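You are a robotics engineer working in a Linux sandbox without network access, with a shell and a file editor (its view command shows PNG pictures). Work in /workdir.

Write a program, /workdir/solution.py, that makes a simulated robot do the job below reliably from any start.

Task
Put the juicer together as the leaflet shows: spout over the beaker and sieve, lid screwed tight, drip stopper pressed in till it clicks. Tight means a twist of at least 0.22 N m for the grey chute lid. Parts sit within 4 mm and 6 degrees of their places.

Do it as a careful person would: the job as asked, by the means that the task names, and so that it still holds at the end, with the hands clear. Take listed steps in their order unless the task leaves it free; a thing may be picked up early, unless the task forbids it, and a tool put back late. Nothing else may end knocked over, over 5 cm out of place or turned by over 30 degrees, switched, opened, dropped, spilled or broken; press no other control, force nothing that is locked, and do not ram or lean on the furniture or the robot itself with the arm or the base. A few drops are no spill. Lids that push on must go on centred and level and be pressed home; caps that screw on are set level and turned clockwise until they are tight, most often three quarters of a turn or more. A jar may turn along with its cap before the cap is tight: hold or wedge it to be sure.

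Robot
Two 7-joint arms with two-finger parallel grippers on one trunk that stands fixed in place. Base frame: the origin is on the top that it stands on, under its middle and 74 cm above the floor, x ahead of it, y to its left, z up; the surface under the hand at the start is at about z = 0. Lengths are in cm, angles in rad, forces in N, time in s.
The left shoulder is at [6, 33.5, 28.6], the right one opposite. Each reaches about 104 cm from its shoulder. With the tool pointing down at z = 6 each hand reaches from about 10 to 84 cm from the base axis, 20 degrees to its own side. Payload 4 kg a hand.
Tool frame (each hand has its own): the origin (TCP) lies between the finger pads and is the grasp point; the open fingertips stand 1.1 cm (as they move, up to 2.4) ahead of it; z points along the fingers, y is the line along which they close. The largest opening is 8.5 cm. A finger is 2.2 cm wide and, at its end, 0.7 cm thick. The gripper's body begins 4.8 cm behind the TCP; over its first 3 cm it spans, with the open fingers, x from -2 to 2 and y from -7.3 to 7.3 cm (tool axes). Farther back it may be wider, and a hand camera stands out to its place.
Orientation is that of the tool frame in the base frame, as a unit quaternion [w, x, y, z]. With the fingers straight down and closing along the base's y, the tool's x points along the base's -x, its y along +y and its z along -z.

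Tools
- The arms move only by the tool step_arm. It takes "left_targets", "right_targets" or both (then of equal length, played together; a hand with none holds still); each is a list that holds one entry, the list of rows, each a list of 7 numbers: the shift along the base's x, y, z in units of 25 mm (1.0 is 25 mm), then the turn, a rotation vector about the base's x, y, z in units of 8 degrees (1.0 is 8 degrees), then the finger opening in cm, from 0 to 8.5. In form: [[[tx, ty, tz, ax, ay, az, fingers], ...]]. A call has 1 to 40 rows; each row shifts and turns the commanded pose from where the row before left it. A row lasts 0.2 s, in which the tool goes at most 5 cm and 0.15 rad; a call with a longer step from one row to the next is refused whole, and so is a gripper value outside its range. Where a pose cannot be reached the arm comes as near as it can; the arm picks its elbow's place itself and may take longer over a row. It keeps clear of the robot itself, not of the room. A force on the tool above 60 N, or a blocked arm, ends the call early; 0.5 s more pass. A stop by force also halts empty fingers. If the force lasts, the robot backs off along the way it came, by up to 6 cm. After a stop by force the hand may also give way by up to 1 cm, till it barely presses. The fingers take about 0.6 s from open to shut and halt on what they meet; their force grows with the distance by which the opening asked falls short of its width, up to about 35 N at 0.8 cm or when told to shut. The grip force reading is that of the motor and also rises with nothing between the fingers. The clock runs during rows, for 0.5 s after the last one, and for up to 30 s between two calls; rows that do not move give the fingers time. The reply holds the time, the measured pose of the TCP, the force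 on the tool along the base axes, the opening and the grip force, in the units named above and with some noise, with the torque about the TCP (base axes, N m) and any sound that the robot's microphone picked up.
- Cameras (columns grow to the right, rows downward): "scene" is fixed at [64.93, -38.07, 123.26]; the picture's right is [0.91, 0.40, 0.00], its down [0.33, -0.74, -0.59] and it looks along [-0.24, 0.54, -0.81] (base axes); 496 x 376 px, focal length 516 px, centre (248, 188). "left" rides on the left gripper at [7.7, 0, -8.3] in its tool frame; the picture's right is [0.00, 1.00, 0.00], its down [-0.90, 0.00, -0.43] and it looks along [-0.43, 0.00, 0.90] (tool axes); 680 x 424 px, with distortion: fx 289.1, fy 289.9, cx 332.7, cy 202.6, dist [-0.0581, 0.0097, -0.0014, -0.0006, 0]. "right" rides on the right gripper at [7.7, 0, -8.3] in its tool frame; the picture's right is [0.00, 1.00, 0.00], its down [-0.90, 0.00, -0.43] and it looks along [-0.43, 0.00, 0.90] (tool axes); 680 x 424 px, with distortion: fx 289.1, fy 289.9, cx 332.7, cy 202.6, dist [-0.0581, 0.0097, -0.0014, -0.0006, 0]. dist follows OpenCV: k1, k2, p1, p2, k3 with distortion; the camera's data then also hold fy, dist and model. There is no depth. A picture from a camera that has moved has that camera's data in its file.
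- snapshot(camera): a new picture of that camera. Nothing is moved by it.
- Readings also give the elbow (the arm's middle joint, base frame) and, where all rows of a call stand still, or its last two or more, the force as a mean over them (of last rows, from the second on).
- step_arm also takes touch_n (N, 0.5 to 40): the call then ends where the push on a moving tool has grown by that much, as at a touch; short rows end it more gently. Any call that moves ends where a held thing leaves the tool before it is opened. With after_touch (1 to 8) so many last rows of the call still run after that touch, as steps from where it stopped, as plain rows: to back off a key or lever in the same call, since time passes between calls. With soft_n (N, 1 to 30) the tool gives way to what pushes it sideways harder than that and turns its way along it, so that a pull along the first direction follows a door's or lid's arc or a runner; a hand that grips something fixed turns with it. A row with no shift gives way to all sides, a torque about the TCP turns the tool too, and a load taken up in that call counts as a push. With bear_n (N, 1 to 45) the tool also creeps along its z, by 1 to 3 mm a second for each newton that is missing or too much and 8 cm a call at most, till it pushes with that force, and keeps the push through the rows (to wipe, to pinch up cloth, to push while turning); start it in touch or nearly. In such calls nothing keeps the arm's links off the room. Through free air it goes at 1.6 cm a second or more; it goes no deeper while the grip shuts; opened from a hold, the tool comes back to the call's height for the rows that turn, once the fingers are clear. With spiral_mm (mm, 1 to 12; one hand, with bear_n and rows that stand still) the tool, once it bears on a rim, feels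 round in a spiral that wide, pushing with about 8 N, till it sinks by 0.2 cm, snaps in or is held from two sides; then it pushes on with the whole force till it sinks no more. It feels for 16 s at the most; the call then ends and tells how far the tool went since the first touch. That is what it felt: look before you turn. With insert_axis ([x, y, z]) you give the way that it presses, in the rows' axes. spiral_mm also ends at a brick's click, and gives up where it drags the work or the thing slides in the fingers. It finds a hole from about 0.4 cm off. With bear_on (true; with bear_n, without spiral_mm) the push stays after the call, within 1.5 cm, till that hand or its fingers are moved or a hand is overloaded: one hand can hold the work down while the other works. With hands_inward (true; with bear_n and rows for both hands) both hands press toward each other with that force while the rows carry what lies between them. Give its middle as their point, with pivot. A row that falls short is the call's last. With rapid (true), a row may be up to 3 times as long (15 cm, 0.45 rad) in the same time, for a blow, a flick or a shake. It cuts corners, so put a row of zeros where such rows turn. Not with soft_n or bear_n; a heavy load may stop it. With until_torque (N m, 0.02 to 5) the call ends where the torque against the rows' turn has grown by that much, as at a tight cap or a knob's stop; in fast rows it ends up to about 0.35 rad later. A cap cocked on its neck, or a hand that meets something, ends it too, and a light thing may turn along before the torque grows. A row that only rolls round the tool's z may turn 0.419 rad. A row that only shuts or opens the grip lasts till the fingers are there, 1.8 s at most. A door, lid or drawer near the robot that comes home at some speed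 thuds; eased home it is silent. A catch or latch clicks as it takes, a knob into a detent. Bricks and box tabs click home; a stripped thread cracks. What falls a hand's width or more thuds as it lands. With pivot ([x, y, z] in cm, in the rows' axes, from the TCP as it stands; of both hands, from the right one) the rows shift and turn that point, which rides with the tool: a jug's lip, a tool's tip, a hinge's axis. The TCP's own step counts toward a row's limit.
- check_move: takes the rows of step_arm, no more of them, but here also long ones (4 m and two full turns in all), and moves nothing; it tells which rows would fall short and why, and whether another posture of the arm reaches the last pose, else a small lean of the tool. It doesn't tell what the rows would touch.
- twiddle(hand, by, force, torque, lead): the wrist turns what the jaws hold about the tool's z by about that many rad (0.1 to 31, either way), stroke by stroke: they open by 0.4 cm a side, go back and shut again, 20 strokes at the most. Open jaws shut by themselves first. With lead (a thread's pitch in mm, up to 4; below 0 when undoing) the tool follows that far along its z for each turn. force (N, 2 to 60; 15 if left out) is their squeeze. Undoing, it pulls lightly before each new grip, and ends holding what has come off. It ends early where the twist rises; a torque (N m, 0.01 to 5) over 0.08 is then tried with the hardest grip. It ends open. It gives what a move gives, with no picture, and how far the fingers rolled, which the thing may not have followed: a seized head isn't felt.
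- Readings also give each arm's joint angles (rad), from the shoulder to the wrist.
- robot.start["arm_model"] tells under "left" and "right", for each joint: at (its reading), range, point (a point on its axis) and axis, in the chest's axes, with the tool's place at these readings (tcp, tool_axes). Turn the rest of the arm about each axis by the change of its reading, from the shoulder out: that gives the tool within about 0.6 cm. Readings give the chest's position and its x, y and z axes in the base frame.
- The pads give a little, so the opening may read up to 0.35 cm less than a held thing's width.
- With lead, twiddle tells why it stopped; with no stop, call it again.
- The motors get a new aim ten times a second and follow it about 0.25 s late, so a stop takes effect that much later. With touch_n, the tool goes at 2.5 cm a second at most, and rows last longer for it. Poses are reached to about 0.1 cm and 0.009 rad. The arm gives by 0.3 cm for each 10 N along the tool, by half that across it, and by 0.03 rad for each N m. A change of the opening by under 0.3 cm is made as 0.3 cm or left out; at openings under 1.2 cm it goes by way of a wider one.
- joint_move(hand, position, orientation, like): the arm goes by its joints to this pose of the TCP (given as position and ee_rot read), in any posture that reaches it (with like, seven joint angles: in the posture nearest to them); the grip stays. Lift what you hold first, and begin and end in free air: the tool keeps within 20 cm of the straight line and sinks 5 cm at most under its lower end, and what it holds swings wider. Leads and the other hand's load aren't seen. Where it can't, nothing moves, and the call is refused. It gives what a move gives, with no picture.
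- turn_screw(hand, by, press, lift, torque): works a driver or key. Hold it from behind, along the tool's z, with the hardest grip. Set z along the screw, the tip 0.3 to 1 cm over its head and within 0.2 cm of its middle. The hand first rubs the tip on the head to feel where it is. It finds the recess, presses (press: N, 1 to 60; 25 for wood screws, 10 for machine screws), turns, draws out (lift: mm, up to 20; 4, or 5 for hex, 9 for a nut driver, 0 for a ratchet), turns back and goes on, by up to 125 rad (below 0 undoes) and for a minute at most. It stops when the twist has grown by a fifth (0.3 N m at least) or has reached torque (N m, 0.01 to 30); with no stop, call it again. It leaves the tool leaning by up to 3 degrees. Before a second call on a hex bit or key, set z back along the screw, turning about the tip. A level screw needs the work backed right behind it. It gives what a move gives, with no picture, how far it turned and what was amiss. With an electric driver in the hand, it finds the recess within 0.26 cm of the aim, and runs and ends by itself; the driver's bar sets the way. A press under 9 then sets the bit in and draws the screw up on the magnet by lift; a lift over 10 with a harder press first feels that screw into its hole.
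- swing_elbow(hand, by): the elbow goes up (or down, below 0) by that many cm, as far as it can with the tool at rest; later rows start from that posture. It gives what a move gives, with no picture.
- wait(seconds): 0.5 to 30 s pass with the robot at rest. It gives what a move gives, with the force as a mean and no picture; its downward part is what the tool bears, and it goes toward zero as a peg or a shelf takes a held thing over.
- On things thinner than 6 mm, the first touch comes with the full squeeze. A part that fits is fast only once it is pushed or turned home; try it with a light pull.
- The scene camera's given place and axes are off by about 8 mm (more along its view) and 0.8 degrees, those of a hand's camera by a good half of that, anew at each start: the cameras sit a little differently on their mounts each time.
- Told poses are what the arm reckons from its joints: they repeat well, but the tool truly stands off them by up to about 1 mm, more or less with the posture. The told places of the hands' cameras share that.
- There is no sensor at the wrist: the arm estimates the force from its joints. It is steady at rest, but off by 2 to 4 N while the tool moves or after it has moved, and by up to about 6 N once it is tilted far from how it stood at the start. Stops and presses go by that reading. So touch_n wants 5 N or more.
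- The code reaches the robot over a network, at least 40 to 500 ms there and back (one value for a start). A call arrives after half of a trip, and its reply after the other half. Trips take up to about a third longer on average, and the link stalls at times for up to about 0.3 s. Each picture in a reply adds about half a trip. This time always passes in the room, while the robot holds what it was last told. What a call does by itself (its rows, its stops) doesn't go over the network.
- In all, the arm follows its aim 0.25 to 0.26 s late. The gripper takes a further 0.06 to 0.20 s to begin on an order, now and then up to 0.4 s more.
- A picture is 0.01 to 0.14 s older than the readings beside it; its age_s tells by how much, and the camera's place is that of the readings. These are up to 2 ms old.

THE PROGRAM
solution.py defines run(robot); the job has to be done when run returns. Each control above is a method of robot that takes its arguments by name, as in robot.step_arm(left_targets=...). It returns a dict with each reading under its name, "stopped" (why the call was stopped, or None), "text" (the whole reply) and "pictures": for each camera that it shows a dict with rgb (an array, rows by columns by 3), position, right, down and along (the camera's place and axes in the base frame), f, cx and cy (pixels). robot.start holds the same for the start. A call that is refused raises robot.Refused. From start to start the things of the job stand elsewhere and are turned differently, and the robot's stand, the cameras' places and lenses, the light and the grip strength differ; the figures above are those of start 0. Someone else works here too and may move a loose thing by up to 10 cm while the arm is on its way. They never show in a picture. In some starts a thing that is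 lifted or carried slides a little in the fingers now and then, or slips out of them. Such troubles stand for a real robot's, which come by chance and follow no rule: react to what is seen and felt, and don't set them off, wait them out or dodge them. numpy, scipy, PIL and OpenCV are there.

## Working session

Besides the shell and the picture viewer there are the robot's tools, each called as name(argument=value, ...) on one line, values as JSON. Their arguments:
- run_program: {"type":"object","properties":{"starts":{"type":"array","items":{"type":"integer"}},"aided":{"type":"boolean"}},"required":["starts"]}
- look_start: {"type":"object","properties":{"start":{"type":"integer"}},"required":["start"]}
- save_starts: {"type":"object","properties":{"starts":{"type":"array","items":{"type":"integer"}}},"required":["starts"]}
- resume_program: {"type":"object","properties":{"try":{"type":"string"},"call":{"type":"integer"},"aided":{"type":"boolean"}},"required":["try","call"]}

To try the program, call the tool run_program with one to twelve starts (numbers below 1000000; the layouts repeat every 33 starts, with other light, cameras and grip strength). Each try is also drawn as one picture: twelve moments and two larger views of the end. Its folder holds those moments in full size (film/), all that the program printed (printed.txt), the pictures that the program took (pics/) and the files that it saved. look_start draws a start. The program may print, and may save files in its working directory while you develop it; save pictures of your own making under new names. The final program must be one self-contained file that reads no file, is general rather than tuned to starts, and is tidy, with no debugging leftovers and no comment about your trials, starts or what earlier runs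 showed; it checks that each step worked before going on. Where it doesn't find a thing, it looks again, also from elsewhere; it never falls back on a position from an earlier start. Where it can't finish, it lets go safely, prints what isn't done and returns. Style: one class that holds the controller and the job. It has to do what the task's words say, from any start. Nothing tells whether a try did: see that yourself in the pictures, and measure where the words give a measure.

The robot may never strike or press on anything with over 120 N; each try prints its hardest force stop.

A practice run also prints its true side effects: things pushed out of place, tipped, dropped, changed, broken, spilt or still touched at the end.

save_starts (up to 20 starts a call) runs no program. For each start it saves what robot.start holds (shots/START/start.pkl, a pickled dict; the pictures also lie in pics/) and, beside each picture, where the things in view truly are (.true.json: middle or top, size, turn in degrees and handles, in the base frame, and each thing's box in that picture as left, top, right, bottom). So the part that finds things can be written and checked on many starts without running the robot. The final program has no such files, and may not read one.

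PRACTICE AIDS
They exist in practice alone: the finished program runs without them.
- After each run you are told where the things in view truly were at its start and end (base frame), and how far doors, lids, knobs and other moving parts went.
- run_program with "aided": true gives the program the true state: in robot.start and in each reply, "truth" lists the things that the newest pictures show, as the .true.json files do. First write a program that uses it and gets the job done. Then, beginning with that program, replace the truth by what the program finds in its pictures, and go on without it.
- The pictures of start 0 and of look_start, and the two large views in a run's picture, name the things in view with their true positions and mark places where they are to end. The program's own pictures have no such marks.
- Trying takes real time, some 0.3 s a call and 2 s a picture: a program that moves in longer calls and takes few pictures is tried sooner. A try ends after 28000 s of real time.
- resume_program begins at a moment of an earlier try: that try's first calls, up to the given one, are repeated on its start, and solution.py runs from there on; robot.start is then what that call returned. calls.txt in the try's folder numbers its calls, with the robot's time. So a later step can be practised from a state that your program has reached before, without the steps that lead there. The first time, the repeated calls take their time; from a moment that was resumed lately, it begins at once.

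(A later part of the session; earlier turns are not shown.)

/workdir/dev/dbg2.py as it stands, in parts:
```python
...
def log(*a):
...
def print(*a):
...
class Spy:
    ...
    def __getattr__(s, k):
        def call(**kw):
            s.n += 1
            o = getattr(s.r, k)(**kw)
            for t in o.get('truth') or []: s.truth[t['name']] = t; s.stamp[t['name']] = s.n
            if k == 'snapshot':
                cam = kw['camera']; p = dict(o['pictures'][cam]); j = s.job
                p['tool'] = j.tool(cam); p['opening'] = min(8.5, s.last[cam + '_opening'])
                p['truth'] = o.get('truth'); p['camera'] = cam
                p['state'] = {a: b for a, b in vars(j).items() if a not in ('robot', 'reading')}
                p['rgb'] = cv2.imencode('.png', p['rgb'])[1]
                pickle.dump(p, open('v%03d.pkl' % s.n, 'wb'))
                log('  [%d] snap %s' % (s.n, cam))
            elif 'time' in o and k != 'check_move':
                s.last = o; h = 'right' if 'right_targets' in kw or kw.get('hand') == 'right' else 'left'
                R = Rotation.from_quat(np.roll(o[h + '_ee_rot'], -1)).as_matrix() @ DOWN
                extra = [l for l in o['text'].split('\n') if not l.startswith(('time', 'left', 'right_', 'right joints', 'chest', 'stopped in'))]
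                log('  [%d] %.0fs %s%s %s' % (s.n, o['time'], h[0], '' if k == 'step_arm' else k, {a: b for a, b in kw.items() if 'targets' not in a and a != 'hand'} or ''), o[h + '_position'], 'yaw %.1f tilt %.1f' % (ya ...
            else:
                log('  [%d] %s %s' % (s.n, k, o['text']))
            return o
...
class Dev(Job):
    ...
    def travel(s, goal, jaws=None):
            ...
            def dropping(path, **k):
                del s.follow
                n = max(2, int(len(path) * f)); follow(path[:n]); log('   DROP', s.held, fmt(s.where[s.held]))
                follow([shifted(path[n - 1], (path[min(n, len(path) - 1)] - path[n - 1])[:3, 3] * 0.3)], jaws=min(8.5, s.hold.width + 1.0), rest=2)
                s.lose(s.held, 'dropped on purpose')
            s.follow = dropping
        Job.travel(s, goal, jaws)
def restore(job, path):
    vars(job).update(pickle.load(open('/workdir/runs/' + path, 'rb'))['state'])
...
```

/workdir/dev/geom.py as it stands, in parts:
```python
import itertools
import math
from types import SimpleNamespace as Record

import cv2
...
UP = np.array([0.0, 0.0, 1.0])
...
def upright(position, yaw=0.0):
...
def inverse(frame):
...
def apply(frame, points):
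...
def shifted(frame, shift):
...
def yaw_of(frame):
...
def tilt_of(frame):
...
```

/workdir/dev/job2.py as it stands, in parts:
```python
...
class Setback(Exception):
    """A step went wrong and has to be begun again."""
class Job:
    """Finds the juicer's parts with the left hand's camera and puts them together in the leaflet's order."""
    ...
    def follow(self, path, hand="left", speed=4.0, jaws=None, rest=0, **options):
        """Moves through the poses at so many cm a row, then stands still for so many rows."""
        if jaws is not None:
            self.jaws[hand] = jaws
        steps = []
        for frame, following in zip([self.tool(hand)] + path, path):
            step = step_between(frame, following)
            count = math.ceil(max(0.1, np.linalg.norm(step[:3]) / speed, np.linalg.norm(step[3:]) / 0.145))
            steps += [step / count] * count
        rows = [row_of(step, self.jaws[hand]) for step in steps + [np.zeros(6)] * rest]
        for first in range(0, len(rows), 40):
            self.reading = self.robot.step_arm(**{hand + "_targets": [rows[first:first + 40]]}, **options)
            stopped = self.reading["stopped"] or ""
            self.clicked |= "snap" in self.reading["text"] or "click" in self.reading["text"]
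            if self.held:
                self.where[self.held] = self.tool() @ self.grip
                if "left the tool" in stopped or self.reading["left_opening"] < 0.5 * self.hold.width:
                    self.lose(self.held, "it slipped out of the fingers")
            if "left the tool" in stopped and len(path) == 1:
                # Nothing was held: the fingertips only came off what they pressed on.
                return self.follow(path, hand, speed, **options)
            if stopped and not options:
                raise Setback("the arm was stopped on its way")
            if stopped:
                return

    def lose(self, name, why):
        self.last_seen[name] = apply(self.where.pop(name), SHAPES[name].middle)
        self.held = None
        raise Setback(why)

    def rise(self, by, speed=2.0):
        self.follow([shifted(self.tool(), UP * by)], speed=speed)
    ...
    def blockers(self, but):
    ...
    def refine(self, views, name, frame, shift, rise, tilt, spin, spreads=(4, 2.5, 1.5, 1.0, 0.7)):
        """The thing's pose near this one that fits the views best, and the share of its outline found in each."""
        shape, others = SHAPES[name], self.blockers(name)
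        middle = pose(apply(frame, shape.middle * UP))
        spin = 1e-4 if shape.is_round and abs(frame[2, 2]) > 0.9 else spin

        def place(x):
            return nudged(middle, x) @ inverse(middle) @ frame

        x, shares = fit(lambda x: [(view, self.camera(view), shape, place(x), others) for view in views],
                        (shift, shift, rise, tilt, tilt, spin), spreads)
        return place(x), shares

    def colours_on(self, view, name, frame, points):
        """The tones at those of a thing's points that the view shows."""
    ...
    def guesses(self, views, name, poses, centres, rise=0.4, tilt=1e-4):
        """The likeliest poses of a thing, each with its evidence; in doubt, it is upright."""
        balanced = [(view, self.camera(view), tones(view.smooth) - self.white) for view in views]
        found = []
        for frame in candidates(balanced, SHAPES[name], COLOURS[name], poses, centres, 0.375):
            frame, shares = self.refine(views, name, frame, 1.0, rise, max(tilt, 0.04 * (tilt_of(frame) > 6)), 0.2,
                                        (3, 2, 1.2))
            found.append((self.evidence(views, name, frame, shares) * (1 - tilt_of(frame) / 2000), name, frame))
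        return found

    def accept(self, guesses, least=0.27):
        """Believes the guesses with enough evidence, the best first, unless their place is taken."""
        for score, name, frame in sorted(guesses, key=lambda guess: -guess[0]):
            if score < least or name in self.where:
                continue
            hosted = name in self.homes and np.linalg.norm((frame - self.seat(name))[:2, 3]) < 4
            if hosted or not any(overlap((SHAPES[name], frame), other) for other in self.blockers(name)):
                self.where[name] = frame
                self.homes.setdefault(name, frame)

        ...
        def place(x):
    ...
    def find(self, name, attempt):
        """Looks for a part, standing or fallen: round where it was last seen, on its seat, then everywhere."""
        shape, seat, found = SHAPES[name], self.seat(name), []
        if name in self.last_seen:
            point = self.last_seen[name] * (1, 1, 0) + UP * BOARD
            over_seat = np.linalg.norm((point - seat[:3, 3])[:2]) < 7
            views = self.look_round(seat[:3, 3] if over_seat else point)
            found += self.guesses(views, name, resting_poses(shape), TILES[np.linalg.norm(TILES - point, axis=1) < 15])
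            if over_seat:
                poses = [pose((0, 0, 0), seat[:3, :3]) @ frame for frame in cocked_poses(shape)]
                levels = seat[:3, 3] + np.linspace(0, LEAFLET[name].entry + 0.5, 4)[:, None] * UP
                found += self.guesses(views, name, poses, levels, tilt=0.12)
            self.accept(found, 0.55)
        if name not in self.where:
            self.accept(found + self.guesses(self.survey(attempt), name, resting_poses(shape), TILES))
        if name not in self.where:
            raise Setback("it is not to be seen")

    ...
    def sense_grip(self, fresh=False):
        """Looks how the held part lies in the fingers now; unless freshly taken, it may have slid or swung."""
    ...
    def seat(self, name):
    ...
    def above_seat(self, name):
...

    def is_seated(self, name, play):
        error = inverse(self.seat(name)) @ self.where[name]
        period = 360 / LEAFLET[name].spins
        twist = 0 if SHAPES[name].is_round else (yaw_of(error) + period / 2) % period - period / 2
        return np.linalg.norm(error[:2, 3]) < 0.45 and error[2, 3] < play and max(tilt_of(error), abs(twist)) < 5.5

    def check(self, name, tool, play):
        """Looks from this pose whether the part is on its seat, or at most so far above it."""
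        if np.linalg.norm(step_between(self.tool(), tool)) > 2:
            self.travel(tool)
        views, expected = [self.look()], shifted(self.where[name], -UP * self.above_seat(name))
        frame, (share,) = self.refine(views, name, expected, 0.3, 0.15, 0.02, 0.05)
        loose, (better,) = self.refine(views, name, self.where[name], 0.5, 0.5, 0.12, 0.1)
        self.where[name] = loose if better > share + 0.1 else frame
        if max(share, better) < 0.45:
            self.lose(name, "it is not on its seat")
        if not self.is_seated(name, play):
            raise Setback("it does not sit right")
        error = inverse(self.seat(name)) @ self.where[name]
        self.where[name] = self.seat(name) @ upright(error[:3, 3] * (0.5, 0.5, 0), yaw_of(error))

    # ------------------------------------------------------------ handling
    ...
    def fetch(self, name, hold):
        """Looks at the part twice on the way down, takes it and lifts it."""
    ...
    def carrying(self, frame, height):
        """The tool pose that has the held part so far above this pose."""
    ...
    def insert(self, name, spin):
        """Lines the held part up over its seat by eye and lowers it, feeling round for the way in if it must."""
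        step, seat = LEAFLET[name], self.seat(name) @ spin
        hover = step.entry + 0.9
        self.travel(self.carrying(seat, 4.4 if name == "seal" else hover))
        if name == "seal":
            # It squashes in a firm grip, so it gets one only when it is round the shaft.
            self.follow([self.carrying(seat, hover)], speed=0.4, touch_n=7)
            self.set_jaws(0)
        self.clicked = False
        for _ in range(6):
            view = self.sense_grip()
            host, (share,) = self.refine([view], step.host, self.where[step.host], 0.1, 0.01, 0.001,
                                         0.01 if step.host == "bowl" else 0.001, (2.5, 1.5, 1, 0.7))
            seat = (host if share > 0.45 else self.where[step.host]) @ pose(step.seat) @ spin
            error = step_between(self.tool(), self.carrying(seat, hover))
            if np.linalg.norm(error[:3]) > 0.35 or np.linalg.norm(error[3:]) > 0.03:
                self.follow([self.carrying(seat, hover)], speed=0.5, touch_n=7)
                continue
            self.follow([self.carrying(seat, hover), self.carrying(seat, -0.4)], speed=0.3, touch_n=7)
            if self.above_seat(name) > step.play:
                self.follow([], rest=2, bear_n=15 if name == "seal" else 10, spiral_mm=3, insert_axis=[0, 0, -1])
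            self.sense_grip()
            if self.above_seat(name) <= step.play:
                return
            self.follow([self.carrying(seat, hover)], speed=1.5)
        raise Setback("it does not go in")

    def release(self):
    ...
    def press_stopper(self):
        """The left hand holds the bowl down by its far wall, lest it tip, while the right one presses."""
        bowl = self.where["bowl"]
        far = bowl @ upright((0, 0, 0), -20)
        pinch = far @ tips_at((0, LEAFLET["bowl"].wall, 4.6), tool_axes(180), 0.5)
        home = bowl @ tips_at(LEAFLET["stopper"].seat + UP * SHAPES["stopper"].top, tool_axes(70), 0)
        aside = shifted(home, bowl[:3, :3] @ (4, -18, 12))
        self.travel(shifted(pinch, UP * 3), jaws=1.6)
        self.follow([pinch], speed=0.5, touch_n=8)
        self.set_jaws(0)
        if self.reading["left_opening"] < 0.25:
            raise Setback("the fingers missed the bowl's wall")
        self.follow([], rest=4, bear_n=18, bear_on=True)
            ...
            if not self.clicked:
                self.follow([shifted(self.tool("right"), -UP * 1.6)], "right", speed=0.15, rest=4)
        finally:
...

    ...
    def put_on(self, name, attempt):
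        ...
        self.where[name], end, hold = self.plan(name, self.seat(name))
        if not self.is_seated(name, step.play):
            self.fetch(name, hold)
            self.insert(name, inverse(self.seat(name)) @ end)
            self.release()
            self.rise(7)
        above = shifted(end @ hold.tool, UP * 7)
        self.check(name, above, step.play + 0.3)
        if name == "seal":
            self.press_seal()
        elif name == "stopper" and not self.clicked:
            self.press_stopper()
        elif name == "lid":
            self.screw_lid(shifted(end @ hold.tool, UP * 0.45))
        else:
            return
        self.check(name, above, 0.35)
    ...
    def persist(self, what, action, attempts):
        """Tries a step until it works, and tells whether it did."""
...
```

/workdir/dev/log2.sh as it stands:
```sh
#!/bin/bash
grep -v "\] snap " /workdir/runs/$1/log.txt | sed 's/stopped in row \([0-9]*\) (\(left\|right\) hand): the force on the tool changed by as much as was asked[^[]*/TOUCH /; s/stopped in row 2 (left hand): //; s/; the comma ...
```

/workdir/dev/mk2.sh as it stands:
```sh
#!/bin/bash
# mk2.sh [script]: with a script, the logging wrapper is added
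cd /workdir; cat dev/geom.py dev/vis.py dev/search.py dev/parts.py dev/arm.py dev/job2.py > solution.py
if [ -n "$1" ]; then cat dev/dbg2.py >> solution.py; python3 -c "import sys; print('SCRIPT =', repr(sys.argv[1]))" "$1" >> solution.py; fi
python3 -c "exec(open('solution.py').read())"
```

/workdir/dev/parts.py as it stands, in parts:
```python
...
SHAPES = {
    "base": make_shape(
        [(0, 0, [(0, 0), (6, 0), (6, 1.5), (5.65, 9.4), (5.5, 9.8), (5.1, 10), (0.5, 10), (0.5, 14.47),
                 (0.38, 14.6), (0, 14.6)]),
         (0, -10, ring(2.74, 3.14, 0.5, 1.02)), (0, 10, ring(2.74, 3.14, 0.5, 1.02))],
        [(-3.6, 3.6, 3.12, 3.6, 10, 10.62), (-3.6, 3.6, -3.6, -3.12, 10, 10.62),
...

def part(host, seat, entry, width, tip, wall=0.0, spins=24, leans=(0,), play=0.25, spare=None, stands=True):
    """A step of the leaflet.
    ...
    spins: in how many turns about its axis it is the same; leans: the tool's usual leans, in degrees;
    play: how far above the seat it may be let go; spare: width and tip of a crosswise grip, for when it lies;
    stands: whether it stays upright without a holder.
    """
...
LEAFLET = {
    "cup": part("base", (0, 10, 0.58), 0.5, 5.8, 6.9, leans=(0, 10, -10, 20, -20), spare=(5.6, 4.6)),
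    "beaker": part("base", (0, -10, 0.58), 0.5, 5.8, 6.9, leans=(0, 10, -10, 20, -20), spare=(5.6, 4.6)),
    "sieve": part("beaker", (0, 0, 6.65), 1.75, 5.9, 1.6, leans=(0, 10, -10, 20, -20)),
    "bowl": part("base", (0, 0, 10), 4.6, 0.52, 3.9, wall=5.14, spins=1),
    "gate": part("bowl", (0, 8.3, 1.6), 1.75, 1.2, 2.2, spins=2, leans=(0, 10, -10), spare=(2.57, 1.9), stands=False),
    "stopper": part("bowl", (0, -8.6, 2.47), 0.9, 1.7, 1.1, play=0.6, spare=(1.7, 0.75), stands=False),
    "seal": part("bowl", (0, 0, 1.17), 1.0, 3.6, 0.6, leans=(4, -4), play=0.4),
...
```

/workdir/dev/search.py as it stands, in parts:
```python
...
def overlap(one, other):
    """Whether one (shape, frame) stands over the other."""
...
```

View /workdir/pics/a.png

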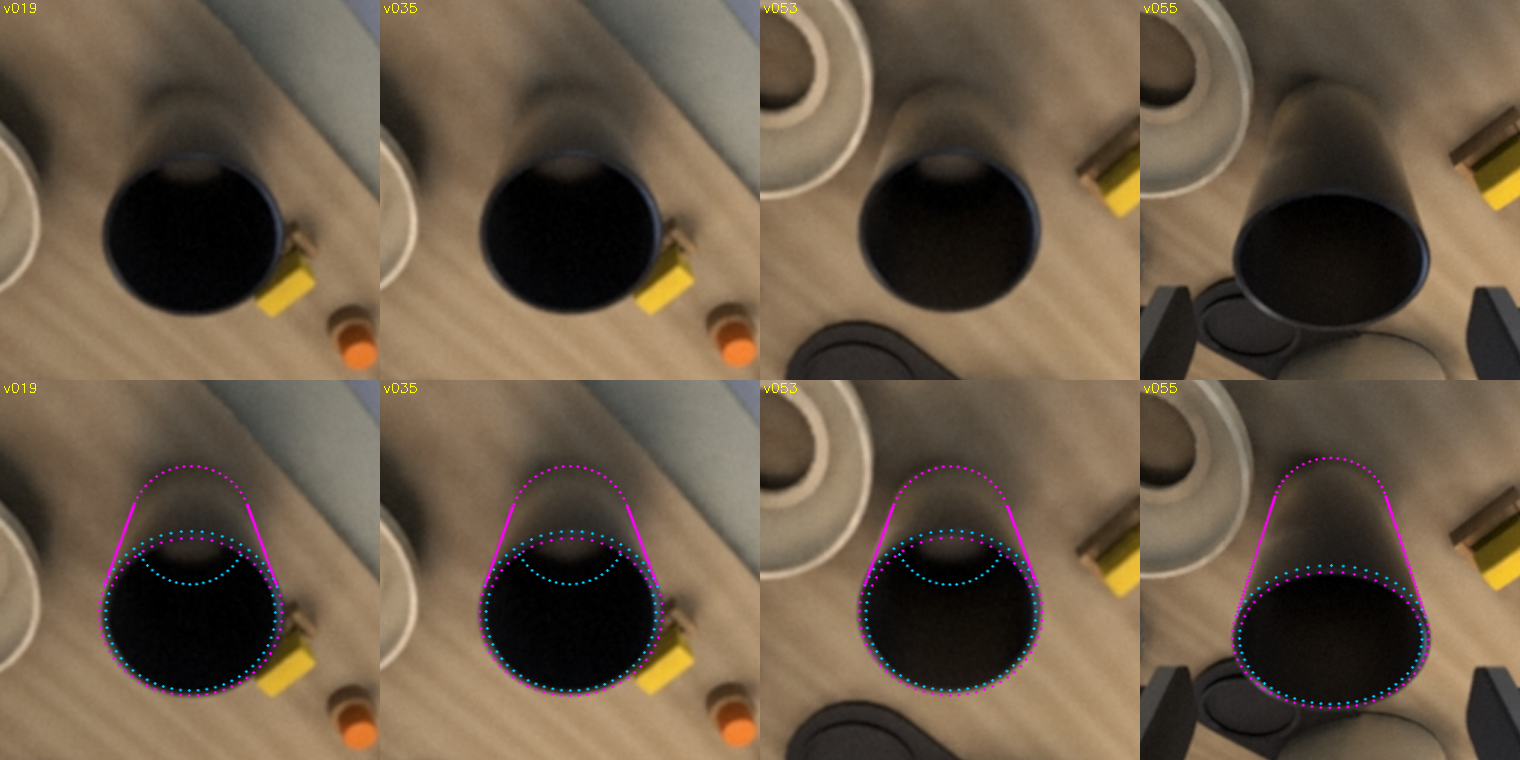

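```bash
cd /workdir; python3 - <<'E'
import re
p='dev/parts.py'; s=open(p).read()
s=s.replace('''def part(host, seat, entry, width, tip, wall=0.0, spins=24, leans=(0,), play=0.25, spare=None, stands=True):''',
'''def part(host, seat, entry, width, tip, wall=0.0, spins=24, leans=(0,), push=0.4, play=0.25, shown=0.45, spare=None,
         stands=True):''')
s=s.replace('''    play: how far above the seat it may be let go; spare: width and tip of a crosswise grip, for when it lies;
    stands: whether it stays upright without a holder.''','''    push: how far below the seat it is aimed; play: how far above the seat it may be let go;
    shown: the share of its outline that must show on the seat; spare: width and tip of a crosswise grip, for when
    it lies; stands: whether it stays upright without a holder.''')
s=s.replace('''    "gate": part("bowl", (0, 8.3, 1.6), 1.75, 1.2, 2.2, spins=2, leans=(0, 10, -10), spare=(2.57, 1.9), stands=False),
    "stopper": part("bowl", (0, -8.6, 2.47), 0.9, 1.7, 1.1, play=0.6, spare=(1.7, 0.75), stands=False),''',
'''    "gate": part("bowl", (0, 8.3, 1.6), 1.75, 1.2, 2.2, spins=2, leans=(0, 10, -10), push=0.0, spare=(2.57, 1.9),
                 stands=False),
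    "stopper": part("bowl", (0, -8.6, 2.47), 0.9, 1.7, 1.1, push=0.0, play=0.12, shown=0.68, spare=(1.7, 0.75),
                    stands=False),''')
s=s.rstrip('\n')+'''

# Glossy walls mirror the board, so that only this much of their outline shows.
CLARITY = {"cup": 0.7, "beaker": 0.9}
'''
open(p,'w').write(s)
p='dev/job2.py'; s=open(p).read()
s=s.replace('''        return place(x), shares

    def colours_on''','''        return place(x), shares / CLARITY.get(name, 1.0)

    def colours_on''')
s=s.replace("(1 - tilt_of(frame) / 2000)","(1 - (tilt_of(frame) / 360) ** 2)")
s=s.replace('''            hosted = name in self.homes and np.linalg.norm((frame - self.seat(name))[:2, 3]) < 4
            if hosted or not any(overlap((SHAPES[name], frame), other) for other in self.blockers(name)):
''','''            hosted = name in self.homes and self.is_over_seat(name, frame)
            if hosted or not any(overlap((SHAPES[name], frame), other) for other in self.blockers(name)):
''')
s=s.replace('''    def is_seated(self, name, play):''','''    def is_over_seat(self, name, frame):
        """Whether a part in this pose would rest on its host, rather than beside it or sunk into it."""
        offset = apply(frame, SHAPES[name].middle) - apply(self.seat(name), SHAPES[name].middle)
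        return np.linalg.norm(offset[:2]) < 4 and -0.3 < offset[2] < LEAFLET[name].entry + 3

    def is_seated(self, name, play):''')
s=s.replace('''        self.where[name] = loose if better > share + 0.1 else frame
        if max(share, better) < 0.45:
            self.lose(name, "it is not on its seat")
        if not self.is_seated(name, play):
            raise Setback("it does not sit right")
        error = inverse(self.seat(name)) @ self.where[name]
        self.where[name] = self.seat(name) @ upright(error[:3, 3] * (0.5, 0.5, 0), yaw_of(error))
''','''        if better > share + 0.1 and self.is_over_seat(name, loose):
            frame, share = loose, better
        self.where[name] = frame
        if share < (0.45 if self.clicked else LEAFLET[name].shown) or not self.is_seated(name, play):
            self.lose(name, "it does not sit right")
''')
s=s.replace('''            self.follow([self.carrying(seat, hover), self.carrying(seat, -0.4)], speed=0.3, touch_n=7)
            if self.above_seat(name) > step.play:
                self.follow([], rest=2, bear_n=15 if name == "seal" else 10, spiral_mm=3, insert_axis=[0, 0, -1])
            self.sense_grip()
''','''            self.follow([self.carrying(seat, hover), self.carrying(seat, -step.push)], speed=0.3, touch_n=7)
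            if self.above_seat(name) > step.play:
                self.follow([], rest=2, bear_n=15 if name == "seal" else 10, spiral_mm=3, insert_axis=[0, 0, -1])
            self.sense_grip()
            if self.above_seat(name) < -step.push - 0.15:
                # The bowl has rocked under the push, and would toss the part if it fell back.
                self.follow([self.carrying(seat, -step.push)], speed=0.15)
''')
s=s.replace('''        if not self.is_seated(name, step.play):
            self.fetch(name, hold)
            self.insert(name, inverse(self.seat(name)) @ end)
            self.release()
            self.rise(7)
        above = shifted(end @ hold.tool, UP * 7)
        self.check(name, above, step.play + 0.3)
''','''        above = shifted(end @ hold.tool, UP * 7)
        if not self.is_seated(name, step.play + 0.3):
            self.fetch(name, hold)
            self.insert(name, inverse(self.seat(name)) @ end)
            self.release()
            self.rise(7)
            self.check(name, above, step.play + 0.3)
        error = inverse(self.seat(name)) @ self.where[name]
        self.where[name] = self.seat(name) @ upright(error[:3, 3] * (0.5, 0.5, 0), yaw_of(error))
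''')
open(p,'w').write(s)
E
sed -n '/def put_on/,/def clear_hand/p' dev/job2.py
```

```text
    def put_on(self, name, attempt):
        step = LEAFLET[name]
        if name not in self.where:
            self.find(name, attempt)
        if step.stands and tilt_of(self.where[name]) > 6:
            self.where[name], home, hold = self.plan(name, self.homes[name])
            self.fetch(name, hold)
            self.put_back(home)
        self.where[name], end, hold = self.plan(name, self.seat(name))
        above = shifted(end @ hold.tool, UP * 7)
        if not self.is_seated(name, step.play + 0.3):
            self.fetch(name, hold)
            self.insert(name, inverse(self.seat(name)) @ end)
            self.release()
            self.rise(7)
            self.check(name, above, step.play + 0.3)
        error = inverse(self.seat(name)) @ self.where[name]
        self.where[name] = self.seat(name) @ upright(error[:3, 3] * (0.5, 0.5, 0), yaw_of(error))
        if name == "seal":
            self.press_seal()
        elif name == "stopper" and not self.clicked:
            self.press_stopper()
        elif name == "lid":
            self.screw_lid(shifted(end @ hold.tool, UP * 0.45))
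        else:
            return
        self.check(name, above, 0.35)

    def clear_hand(self):
```

```bash
cd /workdir; grep -h "spiral_mm" runs/01[6-9]*/log.txt runs/020*/log.txt | sed 's/.*j7 [-0-9.]* //' | sed 's/[0-9.]\+/N/g' | sort | uniq -c | sort -rn | head -20; grep -ho "heard: [a-z ,]*" runs/*/log.txt | sort | uniq -c
```

```text
      9 stopped in row N (left hand): it sank and bears again, or is held from two sides; the commanded pose is now the measured one ['the left tool went since the first touch: [-N, N, -N]']
      3 stopped in row N (left hand): it sank and bears again, or is held from two sides; the commanded pose is now the measured one ['the left tool went since the first touch: [N, -N, -N]']
      2 stopped in row N (left hand): it sank and bears again, or is held from two sides; the commanded pose is now the measured one ['the left tool went since the first touch: [-N, -N, -N]']
      1 stopped in row N (left hand): it sank and bears again, or is held from two sides; the commanded pose is now the measured one ['the left tool went since the first touch: [-N, -N, -N]', 'stops so far: N, the hardest at N N']
      1  ['the left tool went since the first touch: [-N, N, -N]']
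      1  ['the left tool went since the first touch: [-N, N, -N]', 'stops so far: N, the hardest at N N']
      1  ['the left tool went since the first touch: [-N, -N, N]']
      7 heard: snap
      2 heard: thud
```

```bash
cd /workdir; python3 - <<'E'
import re
p='dev/job2.py'; s=open(p).read()
s=s.replace('''            self.clicked |= "snap" in self.reading["text"] or "click" in self.reading["text"]
''','''            self.clicked |= bool(re.search("heard:.*(snap|click)", self.reading["text"]))
''')
s=s.replace('''                    self.lose(self.held, "it slipped out of the fingers")
''','''                    self.held = None
                    raise Setback("it slipped out of the fingers")
''')
s=s.replace('''    def lose(self, name, why):
        self.last_seen[name] = apply(self.where.pop(name), SHAPES[name].middle)
        self.held = None
        raise Setback(why)

''','')
s=re.sub(r'self\.lose\((?:name|"base"), (".*")\)',r'raise Setback(\1)',s)
s=s.replace('''        shape, seat, found = SHAPES[name], self.seat(name), []
''','''        shape, seat, found = SHAPES[name], self.seat(name), []
        if name in self.where:
            self.last_seen[name] = apply(self.where.pop(name), shape.middle)
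''')
s=s.replace('''        if name not in self.where:
            self.find(name, attempt)
''','''        if attempt or name not in self.where:
            self.find(name, attempt)
''')
s=s.replace("-UP * 1.6)], \"right\"","-UP * 1.35)], \"right\"")
open(p,'w').write(s)
p='dev/geom.py'; s=open(p).read()
s=s.replace("import math\n","import math\nimport re\n",1); open(p,'w').write(s)
p='dev/dbg2.py'; s=open(p).read()
s=s.replace("s.lose(s.held, 'dropped on purpose')","s.held = None; raise Setback('dropped on purpose')")
s=s.replace("(o['stopped'] or '')[:150], extra or '')","extra or '', (o['stopped'] or '')[:150])")
open(p,'w').write(s)
E
grep -n "lose(" dev/job2.py dev/dbg2.py
cat > /tmp/s.txt <<'E'
import os
restore(job,'020_start%d/v%03d.pkl'%(START,CALL))
job.reading=robot.start
def rest(attempt):
    if attempt: return job.put_on('stopper',attempt)
    name='stopper'; step=LEAFLET[name]
    end=job.seat(name)@upright((0,0,0),135); above=shifted(end@job.hold.tool,UP*7)
    job.insert(name,upright((0,0,0),135)); job.release(); job.rise(7); job.check(name,above,step.play+0.3)
    job.press_stopper(); job.check(name,above,0.35)
log(job.persist('stopper',rest,3))
E
dev/mk2.sh "START=113;CALL=102
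$(cat /tmp/s.txt)"; sed -n 98,104p runs/020_start113/calls.txt | cut -c1-150
```

```text
98 206.5 s step_arm
99 206.7 s snapshot
100 208.1 s step_arm
101 211.9 s step_arm
102 212.1 s snapshot
103 215.1 s step_arm
104 215.2 s snapshot
```

resume_program(try="020_start113", call=101, aided=true)

```text
start 113: the program ran to its end; ended at 212 s after 0 calls; force stops 0; side effects: juicer stopper is still touched; picture: runs/021_start113/film.png
truly, at the start (base frame, cm): orange beaker middle [41.0, 17.5, 5.1], turned 90.0 degrees; black pulp cup middle [41.7, 51.7, 5.1], turned 90.0 degrees; white sieve middle [41.0, 26.5, 2.4], turned 90.0 degrees; grey juicing bowl middle [20.0, 6.6, 3.9], turned 90.0 degrees; red seal middle [41.0, 33.5, 1.6], turned 90.0 degrees; green wiper ring middle [33.0, 70.5, 3.9], turned 90.0 degrees; strainer basket middle [32.5, 0.5, 4.4], turned 90.0 degrees; brown auger middle [32.5, 10.5, 3.8], turned 90.0 degrees; cream hopper middle [33.9, 58.3, 3.0], turned 90.0 degrees; black pusher middle [21.5, 69.5, 5.3], turned 90.0 degrees; yellow pulp gate middle [41.0, 45.3, 2.7], turned 90.0 degrees; grey chute lid middle [20.7, 57.8, 4.9], turned 90.0 degrees; orange drip stopper middle [41.0, 39.5, 2.4], turned 90.0 degrees; juicer base middle [23.5, 35.0, 8.2], turned 90.0 degrees; juicer board middle [29.5, 35.0, 1.1], turned 90.0 degrees
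truly, at the end (base frame, cm): orange beaker middle [23.4, 25.1, 5.7], turned 46.0 degrees; black pulp cup middle [23.4, 44.9, 5.7], turned 105.0 degrees; white sieve middle [23.5, 25.1, 9.6], turned -15.0 degrees; grey juicing bowl middle [23.5, 35.1, 13.9], turned 89.0 degrees; red seal middle [41.0, 33.5, 1.6], turned 90.0 degrees; green wiper ring middle [33.0, 70.5, 3.9], turned 90.0 degrees; strainer basket middle [32.5, 0.5, 4.4], turned 90.0 degrees; brown auger middle [32.5, 10.5, 3.8], turned 90.0 degrees; cream hopper middle [33.9, 58.3, 3.0], turned 90.0 degrees; black pusher middle [21.5, 69.5, 5.3], turned 90.0 degrees; yellow pulp gate middle [23.7, 43.3, 14.3], turned 89.0 degrees; grey chute lid middle [20.7, 57.8, 4.9], turned 90.0 degrees; orange drip stopper middle [23.6, 26.5, 16.3], turned 0.0 degrees; juicer base middle [23.5, 35.0, 8.2], turned 90.0 degrees; juicer board middle [29.5, 35.0, 1.1], turned 90.0 degrees; juicer leaflet middle [-0.9, 63.1, 13.3], turned 90.0 degrees
Traceback (most recent call last):
  File "solution.py", line 1227, in run
    try: exec(SCRIPT)
         ~~~~^^^^^^^^
  File "<string>", line 11, in <module>
  File "solution.py", line 1124, in persist
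    action(attempt)
    ~~~~~~^^^^^^^^^
  File "<string>", line 8, in rest
NameError: name 'job' is not defined. Did you mean: 'Job'?
```

```bash
cd /workdir; sed -i 's/try: exec(SCRIPT)/try: exec(SCRIPT, dict(globals(), job=job, spy=spy, robot=robot))/' dev/dbg2.py; grep -n "exec(SCRIPT" dev/dbg2.py; dev/mk2.sh "START=113;CALL=102
$(cat /tmp/s.txt)"; tail -3 solution.py | cut -c1-300
```

```text
87:    try: exec(SCRIPT, dict(globals(), job=job, spy=spy, robot=robot))
    except Exception: builtins.print(traceback.format_exc()[-1500:])
    log('END', *['\n  %s %s' % (n, spy.true(n)) for n in LEAFLET])
SCRIPT = "START=113;CALL=102\nimport os\nrestore(job,'020_start%d/v%03d.pkl'%(START,CALL))\njob.reading=robot.start\ndef rest(attempt):\n    if attempt: return job.put_on('stopper',attempt)\n    name='stopper'; step=LEAFLET[name]\n    end=job.seat(name)@upright((0,0,0),135); above=shifted(end@job.ho
```

resume_program(try="020_start113", call=101, aided=true)

```text
start 113: the program ran to its end; ended at 252 s after 22 calls; force stops 0; side effects: none; picture: runs/022_start113/film.png
truly, at the start (base frame, cm): orange beaker middle [41.0, 17.5, 5.1], turned 90.0 degrees; black pulp cup middle [41.7, 51.7, 5.1], turned 90.0 degrees; white sieve middle [41.0, 26.5, 2.4], turned 90.0 degrees; grey juicing bowl middle [20.0, 6.6, 3.9], turned 90.0 degrees; red seal middle [41.0, 33.5, 1.6], turned 90.0 degrees; green wiper ring middle [33.0, 70.5, 3.9], turned 90.0 degrees; strainer basket middle [32.5, 0.5, 4.4], turned 90.0 degrees; brown auger middle [32.5, 10.5, 3.8], turned 90.0 degrees; cream hopper middle [33.9, 58.3, 3.0], turned 90.0 degrees; black pusher middle [21.5, 69.5, 5.3], turned 90.0 degrees; yellow pulp gate middle [41.0, 45.3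, 2.7], turned 90.0 degrees; grey chute lid middle [20.7, 57.8, 4.9], turned 90.0 degrees; orange drip stopper middle [41.0, 39.5, 2.4], turned 90.0 degrees; juicer base middle [23.5, 35.0, 8.2], turned 90.0 degrees; juicer board middle [29.5, 35.0, 1.1], turned 90.0 degrees
truly, at the end (base frame, cm): orange beaker middle [23.5, 25.1, 5.7], turned 46.0 degrees; black pulp cup middle [23.4, 44.9, 5.7], turned 105.0 degrees; white sieve middle [23.5, 25.1, 9.6], turned -15.0 degrees; grey juicing bowl middle [23.6, 35.1, 13.9], turned 90.0 degrees; red seal middle [41.0, 33.5, 1.6], turned 90.0 degrees; green wiper ring middle [33.0, 70.5, 3.9], turned 90.0 degrees; strainer basket middle [32.5, 0.5, 4.4], turned 90.0 degrees; brown auger middle [32.5, 10.5, 3.8], turned 90.0 degrees; cream hopper middle [33.9, 58.3, 3.0], turned 90.0 degrees; black pusher middle [21.5, 69.5, 5.3], turned 90.0 degrees; yellow pulp gate middle [23.6, 43.3, 14.3], turned 90.0 degrees; grey chute lid middle [20.7, 57.8, 4.9], turned 90.0 degrees; orange drip stopper middle [23.6, 26.4, 14.6], turned -23.0 degrees; juicer base middle [23.5, 35.0, 8.2], turned 90.0 degrees; juicer board middle [29.5, 35.0, 1.1], turned 90.0 degrees
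```

```bash
cd /workdir; dev/log2.sh 022_start113 300 | head -42
```

```text
  [1] 213s l  [23.86, 26.37, 18.77] yaw 135.5 tilt 0.6 F [1.8, 1.3, 2.0] g 1.63 32.4 j4 2.39 j6 0.86 j7 0.63  
   grip stopper [-0.05  0.04 -0.03] [0.1 0.1 0. ]  above 1.79 true [-0.16  0.08  2.37] tilt 0 err [ 0.03 -0.   -0.  ] MOVED
   fit bowl moved [-0.16  0.03  0.  ] [23.52 35.03 10.94] tilt 0 yaw 0 [0.53]
  [3] 216s l {'touch_n': 7} [23.73, 26.32, 17.26] yaw 135.6 tilt 0.9 F [-0.4, -2.0, 2.7] g 1.63 32.5 j4 2.43 j6 0.78 j7 0.59  TOUCH 
  [4] 220s l {'bear_n': 10, 'spiral_mm': 3} [23.73, 26.13, 16.49] yaw 135.7 tilt 0.1 F [-0.5, -0.5, 4.4] g 1.63 33.2 j4 2.43 j6 0.74 j7 0.49 ['the left tool went since the first touch: [0.0, -0.15, -0.69]'] it sank and bears again, or is held from two sides
   grip stopper [-0.03  0.01 -0.02] [0.  0.1 0. ]  above -0.50 true [-0.14  0.04  2.39] tilt 0 err [ 0.02 -0.02  0.01] MOVED
  [6] 222s l  [23.69, 26.28, 16.9] yaw 135.7 tilt 0.8 F [-0.1, -4.1, 0.3] g 1.63 32.8 j4 2.43 j6 0.76 j7 0.57  
  [7] 223s l  [23.7, 26.44, 16.88] yaw 135.7 tilt 0.8 F [-0.2, -0.7, -0.2] g 2.45 0.2 j4 2.44 j6 0.76 j7 0.58  
  [8] 224s l  [23.65, 26.41, 23.9] yaw 135.6 tilt 0.8 F [0.1, -1.9, -0.3] g 2.45 0.0 j4 2.27 j6 1.10 j7 0.73  
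   fit stopper moved [-0.04  0.21 -0.03] [23.56 26.51 13.37] tilt 0 yaw 136 [0.83]
   fit stopper moved [-0.04  0.22  0.01] [23.56 26.52 13.33] tilt 1 yaw 136 [0.83]
   RESULT stopper True [-0.2   0.11 -0.03] tilt 0 yaw 135 TRUE@9 [23.6, 26.5, 14.7] yaw -22.0 tilt 0 z [13.5, 15.9]
  [10] 227s l  [25.45, 39.83, 21.02] yaw 160.5 tilt 0.3 F [0.3, -0.9, -0.3] g 1.63 0.0 j4 2.30 j6 0.95 j7 0.74  
  [11] 230s l {'touch_n': 8} [25.35, 39.82, 18.0] yaw 160.5 tilt 0.3 F [-1.4, 0.1, 1.3] g 1.63 0.0 j4 2.38 j6 0.81 j7 0.70  
  [12] 231s l  [25.36, 39.85, 18.0] yaw 160.5 tilt 0.2 F [-1.9, 0.6, 1.0] g 0.51 30.9 j4 2.38 j6 0.81 j7 0.71  
  [13] 232s l {'bear_n': 18, 'bear_on': True} [25.38, 39.92, 17.98] yaw 160.5 tilt 0.3 F [-5.5, 1.5, 17.4] g 0.51 31.2 j4 2.38 j6 0.81 j7 0.72  
  [14] 237s r  [23.73, 26.3, 21.38] yaw 70.6 tilt 0.3 F [-0.3, -1.1, -0.8] g 0.0 26.4 j4 0.90 j6 1.45 j7 2.88  
  [15] 240s r {'touch_n': 6} [23.85, 26.36, 18.39] yaw 70.5 tilt 0.2 F [0.0, -1.3, -0.9] g 0.0 22.3 j4 0.94 j6 1.39 j7 2.87  TOUCH 
  [16] 242s r {'bear_n': 20} [23.87, 26.41, 18.31] yaw 70.5 tilt 0.2 F [-1.6, -7.8, 19.6] g 0.0 22.7 j4 0.95 j6 1.38 j7 2.86  
  [17] 244s r {'bear_n': 33} [23.85, 26.36, 18.16] yaw 70.5 tilt 0.2 F [-2.3, -11.4, 32.5] g 0.0 22.5 j4 0.95 j6 1.38 j7 2.86 ['heard: snap'] 
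  [18] 248s r  [34.94, -24.93, 32.66] yaw 0.0 tilt 0.5 F [-1.5, -0.4, -1.0] g 0.0 26.9 j4 1.79 j6 1.35 j7 2.87  
  [19] 249s l  [25.4, 39.81, 17.35] yaw 160.4 tilt 0.4 F [0.5, 0.2, 0.5] g 1.6 0.0 j4 2.39 j6 0.78 j7 0.69  
  [20] 250s l  [25.35, 39.86, 21.45] yaw 160.4 tilt 0.5 F [-0.4, 0.4, -0.2] g 1.6 0.1 j4 2.30 j6 0.96 j7 0.74  
  [21] 252s l  [23.73, 26.34, 23.9] yaw 135.6 tilt 0.4 F [-0.6, 0.1, 0.8] g 1.6 0.1 j4 2.26 j6 1.10 j7 0.67  
   fit stopper moved [ 0.06 -0.1  -0.1 ] [23.62 26.4  13.3 ] tilt 0 yaw 136 [0.77]
   fit stopper moved [ 0.45 -0.51 -0.09] [24.01 26.   13.28] tilt 20 yaw 136 [0.75]
   RESULT stopper True [-0.14  0.01 -0.1 ] tilt 0 yaw 135 TRUE@22 [23.6, 26.4, 14.6] yaw -23.0 tilt 0 z [13.4, 15.8]
True
END 
  cup TRUE@22 [23.4, 44.9, 5.7] yaw 105.0 tilt 0 z [1.5, 9.9] 
  beaker TRUE@22 [23.5, 25.1, 5.7] yaw 46.0 tilt 0 z [1.5, 9.9] 
  sieve TRUE@22 [23.5, 25.1, 9.6] yaw -15.0 tilt 0 z [8.1, 11.0] 
  bowl TRUE@22 [23.6, 35.1, 13.9] yaw 90.0 tilt 0 z [10.9, 16.9] 
  gate TRUE@22 [23.6, 43.3, 14.3] yaw 90.0 tilt 0 z [12.5, 16.1] 
  stopper TRUE@22 [23.6, 26.4, 14.6] yaw -23.0 tilt 0 z [13.4, 15.8] 
  seal TRUE@22 [41.0, 33.5, 1.6] yaw 90.0 tilt 0 z [0.9, 2.2] 
  wiper TRUE@22 [33.0, 70.5, 3.9] yaw 90.0 tilt 0 z [0.9, 6.9] 
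  basket TRUE@22 [32.5, 0.5, 4.4] yaw 90.0 tilt 0 z [0.9, 7.9] 
  auger TRUE@22 [32.5, 10.5, 3.8] yaw 90.0 tilt 0 z [0.9, 6.7] 
  lid TRUE@22 [20.7, 57.8, 4.9] yaw 90.0 tilt 0 z [0.9, 8.9] 
  hopper TRUE@22 [33.9, 58.3, 3.0] yaw 90.0 tilt 0 z [0.9, 5.1] 
  pusher TRUE@22 [21.5, 69.5, 5.3] yaw 90.0 tilt 0 z [0.9, 9.7]
```

```bash
cd /workdir; python3 - <<'E'
p='dev/dbg2.py'; s=open(p).read()
s=s.replace('''def restore(job, path):''','''    doubt = ()
    def put_on(s, name, attempt):
        Job.put_on(s, name, attempt)
        if name in Dev.doubt: Dev.doubt.remove(name); raise Setback('doubted on purpose')
def next_case():
    import os, fcntl
    with open('/tmp/cases.txt', 'r+') as f:
        fcntl.flock(f, fcntl.LOCK_EX); L = f.read().split('\\n'); f.seek(0); f.truncate(); f.write('\\n'.join(L[1:]))
    builtins.print('CASE', L[0]); log('CASE', L[0]); exec(L[0])
def restore(job, path):''')
open(p,'w').write(s)
E
cat > /tmp/cases.txt <<'E'
Dev.doubt=list(LEAFLET)
Dev.drops={'cup':0.5,'sieve':0.5,'gate':0.4,'seal':0.3,'auger':0.4}
Dev.drops={'beaker':0.4,'bowl':0.4,'stopper':0.3,'wiper':0.4,'pusher':0.4}
Dev.drops={'basket':0.4,'lid':0.4,'hopper':0.4,'pusher':0.7}
E
dev/mk2.sh "next_case(); job.run()"
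```

```text
(no output)
```

run_program(starts=[121,122,123,124], aided=true)

```text
start 121: the program ran to its end; ended at 501 s after 243 calls; force stops 0; side effects: none; picture: runs/023_start121/film.png
truly, at the start (base frame, cm): orange beaker middle [41.0, 17.5, 5.1], turned 90.0 degrees; black pulp cup middle [41.7, 51.7, 5.1], turned 90.0 degrees; white sieve middle [41.0, 26.5, 2.4], turned 90.0 degrees; grey juicing bowl middle [20.0, 6.6, 3.9], turned 90.0 degrees; red seal middle [41.0, 33.5, 1.6], turned 90.0 degrees; green wiper ring middle [33.0, 70.5, 3.9], turned 90.0 degrees; strainer basket middle [32.5, 0.5, 4.4], turned 90.0 degrees; brown auger middle [32.5, 10.5, 3.8], turned 90.0 degrees; cream hopper middle [33.9, 58.3, 3.0], turned 90.0 degrees; black pusher middle [21.5, 69.5, 5.3], turned 90.0 degrees; yellow pulp gate middle [41.0, 45.3, 2.7], turned 90.0 degrees; grey chute lid middle [20.7, 57.8, 4.9], turned 90.0 degrees; orange drip stopper middle [41.0, 39.5, 2.4], turned 90.0 degrees; juicer base middle [23.5, 35.0, 8.2], turned 90.0 degrees; juicer board middle [29.5, 35.0, 1.1], turned 90.0 degrees
truly, at the end (base frame, cm): orange beaker middle [23.5, 25.0, 5.7], turned 45.0 degrees; black pulp cup middle [23.5, 44.9, 5.7], turned 105.0 degrees; white sieve middle [23.5, 25.1, 9.6], turned -15.0 degrees; grey juicing bowl middle [23.5, 35.2, 13.9], turned 90.0 degrees; red seal middle [23.5, 35.1, 12.8], turned 88.0 degrees; green wiper ring middle [23.6, 35.1, 15.1], turned 31.0 degrees; strainer basket middle [35.8, 14.9, 4.7], turned 136.0 degrees; brown auger middle [32.5, 10.5, 3.8], turned 90.0 degrees; cream hopper middle [33.9, 58.3, 3.0], turned 90.0 degrees; black pusher middle [21.5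, 69.5, 5.3], turned 90.0 degrees; yellow pulp gate middle [23.6, 43.3, 14.3], turned 90.0 degrees; grey chute lid middle [20.7, 57.8, 4.9], turned 90.0 degrees; orange drip stopper middle [23.5, 26.5, 14.6], turned -1.0 degrees; juicer base middle [23.5, 35.0, 8.2], turned 90.0 degrees; juicer board middle [29.5, 35.0, 1.1], turned 90.0 degrees
CASE Dev.drops={'basket':0.4,'lid':0.4,'hopper':0.4,'pusher':0.7}
basket: dropped on purpose
basket: something is in the way of the fingers
basket: something is in the way of the fingers
basket: something is in the way of the fingers
basket: something is in the way of the fingers
basket: something is in the way of the fingers
basket: something is in the way of the fingers
Not done: basket, auger, lid, hopper, pusher

start 122: the program ran to its end; ended at 803 s after 382 calls; force stops 0; side effects: none; picture: runs/023_start122/film.png
truly, at the start (base frame, cm): orange beaker middle [41.0, 17.5, 5.1], turned 90.0 degrees; black pulp cup middle [41.7, 51.7, 5.1], turned 90.0 degrees; white sieve middle [41.0, 26.5, 2.4], turned 90.0 degrees; grey juicing bowl middle [20.0, 6.6, 3.9], turned 90.0 degrees; red seal middle [41.0, 33.5, 1.6], turned 90.0 degrees; green wiper ring middle [33.0, 70.5, 3.9], turned 90.0 degrees; strainer basket middle [32.5, 0.5, 4.4], turned 90.0 degrees; brown auger middle [32.5, 10.5, 3.8], turned 90.0 degrees; cream hopper middle [33.9, 58.3, 3.0], turned 90.0 degrees; black pusher middle [21.5, 69.5, 5.3], turned 90.0 degrees; yellow pulp gate middle [41.0, 45.3, 2.7], turned 90.0 degrees; grey chute lid middle [20.7, 57.8, 4.9], turned 90.0 degrees; orange drip stopper middle [41.0, 39.5, 2.4], turned 90.0 degrees; juicer leaflet middle [-3.7, 61.2, 13.3], turned 87.0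 degrees; juicer base middle [23.5, 35.0, 8.2], turned 90.0 degrees; juicer board middle [29.5, 35.0, 1.1], turned 90.0 degrees
truly, at the end (base frame, cm): orange beaker middle [23.7, 25.0, 5.7], turned 44.0 degrees; black pulp cup middle [23.5, 45.0, 5.7], turned 88.0 degrees; white sieve middle [23.7, 25.1, 9.6], turned -1.0 degrees; grey juicing bowl middle [23.6, 35.1, 13.9], turned 91.0 degrees; cream hopper middle [23.6, 35.0, 25.0], turned 149.0 degrees; black pusher middle [23.7, 35.1, 24.3], turned 45.0 degrees; yellow pulp gate middle [23.3, 43.2, 14.3], turned -89.0 degrees; grey chute lid middle [23.6, 35.0, 20.1], turned 46.0 degrees; orange drip stopper middle [23.8, 26.4, 14.6], turned -3.0 degrees; juicer base middle [23.6, 35.0, 8.2], turned 90.0 degrees; juicer board middle [29.5, 35.0, 1.1], turned 90.0 degrees
CASE Dev.drops={'cup':0.5,'sieve':0.5,'gate':0.4,'seal':0.3,'auger':0.4}
cup: it is no longer where it was
cup: dropped on purpose
sieve: dropped on purpose
gate: dropped on purpose
seal: dropped on purpose
seal: it slipped out of the fingers
auger: dropped on purpose
hopper: it is no longer where it was
The juicer is put together.

start 123: the program ran to its end; ended at 911 s after 353 calls; force stops 0; side effects: none; picture: runs/023_start123/film.png
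truly, at the start (base frame, cm): orange beaker middle [41.0, 17.5, 5.1], turned 90.0 degrees; black pulp cup middle [41.7, 51.7, 5.1], turned 90.0 degrees; white sieve middle [41.0, 26.5, 2.4], turned 90.0 degrees; grey juicing bowl middle [20.0, 6.6, 3.9], turned 90.0 degrees; red seal middle [41.0, 33.5, 1.6], turned 90.0 degrees; green wiper ring middle [33.0, 70.5, 3.9], turned 90.0 degrees; strainer basket middle [32.5, 0.5, 4.4], turned 90.0 degrees; brown auger middle [32.5, 10.5, 3.8], turned 90.0 degrees; cream hopper middle [33.9, 58.3, 3.0], turned 90.0 degrees; black pusher middle [21.5, 69.5, 5.3], turned 90.0 degrees; yellow pulp gate middle [41.0, 45.3, 2.7], turned 90.0 degrees; grey chute lid middle [20.7, 57.8, 4.9], turned 90.0 degrees; orange drip stopper middle [41.0, 39.5, 2.4], turned 90.0 degrees; juicer base middle [23.5, 35.0, 8.2], turned 90.0 degrees; juicer board middle [29.5, 35.0, 1.1], turned 90.0 degrees
truly, at the end (base frame, cm): orange beaker middle [23.5, 25.1, 5.7], turned 46.0 degrees; black pulp cup middle [23.5, 44.9, 5.7], turned 105.0 degrees; white sieve middle [23.6, 25.2, 9.6], turned -15.0 degrees; grey juicing bowl middle [23.6, 35.1, 13.9], turned 91.0 degrees; cream hopper middle [23.7, 35.0, 25.0], turned 39.0 degrees; black pusher middle [23.7, 35.0, 24.3], turned 45.0 degrees; yellow pulp gate middle [23.4, 43.3, 14.3], turned 91.0 degrees; grey chute lid middle [23.6, 35.0, 20.1], turned 40.0 degrees; orange drip stopper middle [23.8, 26.4, 14.6], turned -5.0 degrees; juicer base middle [23.6, 35.0, 8.2], turned 90.0 degrees; juicer board middle [29.5, 35.0, 1.1], turned 90.0 degrees
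CASE Dev.doubt=list(LEAFLET)
cup: doubted on purpose
beaker: doubted on purpose
sieve: doubted on purpose
bowl: doubted on purpose
gate: doubted on purpose
stopper: doubted on purpose
seal: doubted on purpose
wiper: doubted on purpose
basket: doubted on purpose
auger: doubted on purpose
lid: doubted on purpose
hopper: doubted on purpose
pusher: doubted on purpose
The juicer is put together.

start 124: the program ran to its end; ended at 532 s after 161 calls; force stops 0; side effects: none; picture: runs/023_start124/film.png
truly, at the start (base frame, cm): orange beaker middle [41.0, 17.5, 5.1], turned 90.0 degrees; black pulp cup middle [41.7, 51.7, 5.1], turned 90.0 degrees; white sieve middle [41.0, 26.5, 2.4], turned 90.0 degrees; grey juicing bowl middle [20.0, 6.6, 3.9], turned 90.0 degrees; red seal middle [41.0, 33.5, 1.6], turned 90.0 degrees; green wiper ring middle [33.0, 70.5, 3.9], turned 90.0 degrees; strainer basket middle [32.5, 0.5, 4.4], turned 90.0 degrees; brown auger middle [32.5, 10.5, 3.8], turned 90.0 degrees; cream hopper middle [33.9, 58.3, 3.0], turned 90.0 degrees; black pusher middle [21.5, 69.5, 5.3], turned 90.0 degrees; yellow pulp gate middle [41.0, 45.3, 2.7], turned 90.0 degrees; grey chute lid middle [20.7, 57.8, 4.9], turned 90.0 degrees; orange drip stopper middle [41.0, 39.5, 2.4], turned 90.0 degrees; juicer base middle [23.5, 35.0, 8.2], turned 90.0 degrees; juicer board middle [29.5, 35.0, 1.1], turned 90.0 degrees
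truly, at the end (base frame, cm): orange beaker middle [15.5, 27.9, 3.8], turned 96.0 degrees; black pulp cup middle [23.5, 45.0, 5.7], turned 106.0 degrees; white sieve middle [6.7, 24.3, 1.5], turned -166.0 degrees; grey juicing bowl middle [25.0, 23.9, 5.0], turned 53.0 degrees; red seal middle [41.0, 33.5, 1.6], turned 90.0 degrees; green wiper ring middle [33.0, 70.5, 3.9], turned 90.0 degrees; strainer basket middle [32.5, 0.5, 4.4], turned 90.0 degrees; brown auger middle [32.5, 10.5, 3.8], turned 90.0 degrees; cream hopper middle [33.9, 58.3, 3.0], turned 90.0 degrees; black pusher middle [21.5, 69.5, 5.3], turned 90.0 degrees; yellow pulp gate middle [41.0, 45.3, 2.7], turned 90.0 degrees; grey chute lid middle [20.7, 57.8, 4.9], turned 90.0 degrees; orange drip stopper middle [41.0, 39.5, 2.4], turned 90.0 degrees; juicer leaflet middle [0.5, 61.5, 13.3], turned 89.0 degrees; juicer base middle [23.5, 35.0, 8.2], turned 90.0 degrees
CASE Dev.drops={'beaker':0.4,'bowl':0.4,'stopper':0.3,'wiper':0.4,'pusher':0.4}
beaker: dropped on purpose
bowl: dropped on purpose
bowl: it is not to be seen
bowl: it is not to be seen
bowl: it is not to be seen
bowl: the arm fell short
bowl: the arm fell short
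bowl: the arm fell short
Not done: bowl, gate, stopper, seal, wiper, basket, auger, lid, hopper, pusher
```

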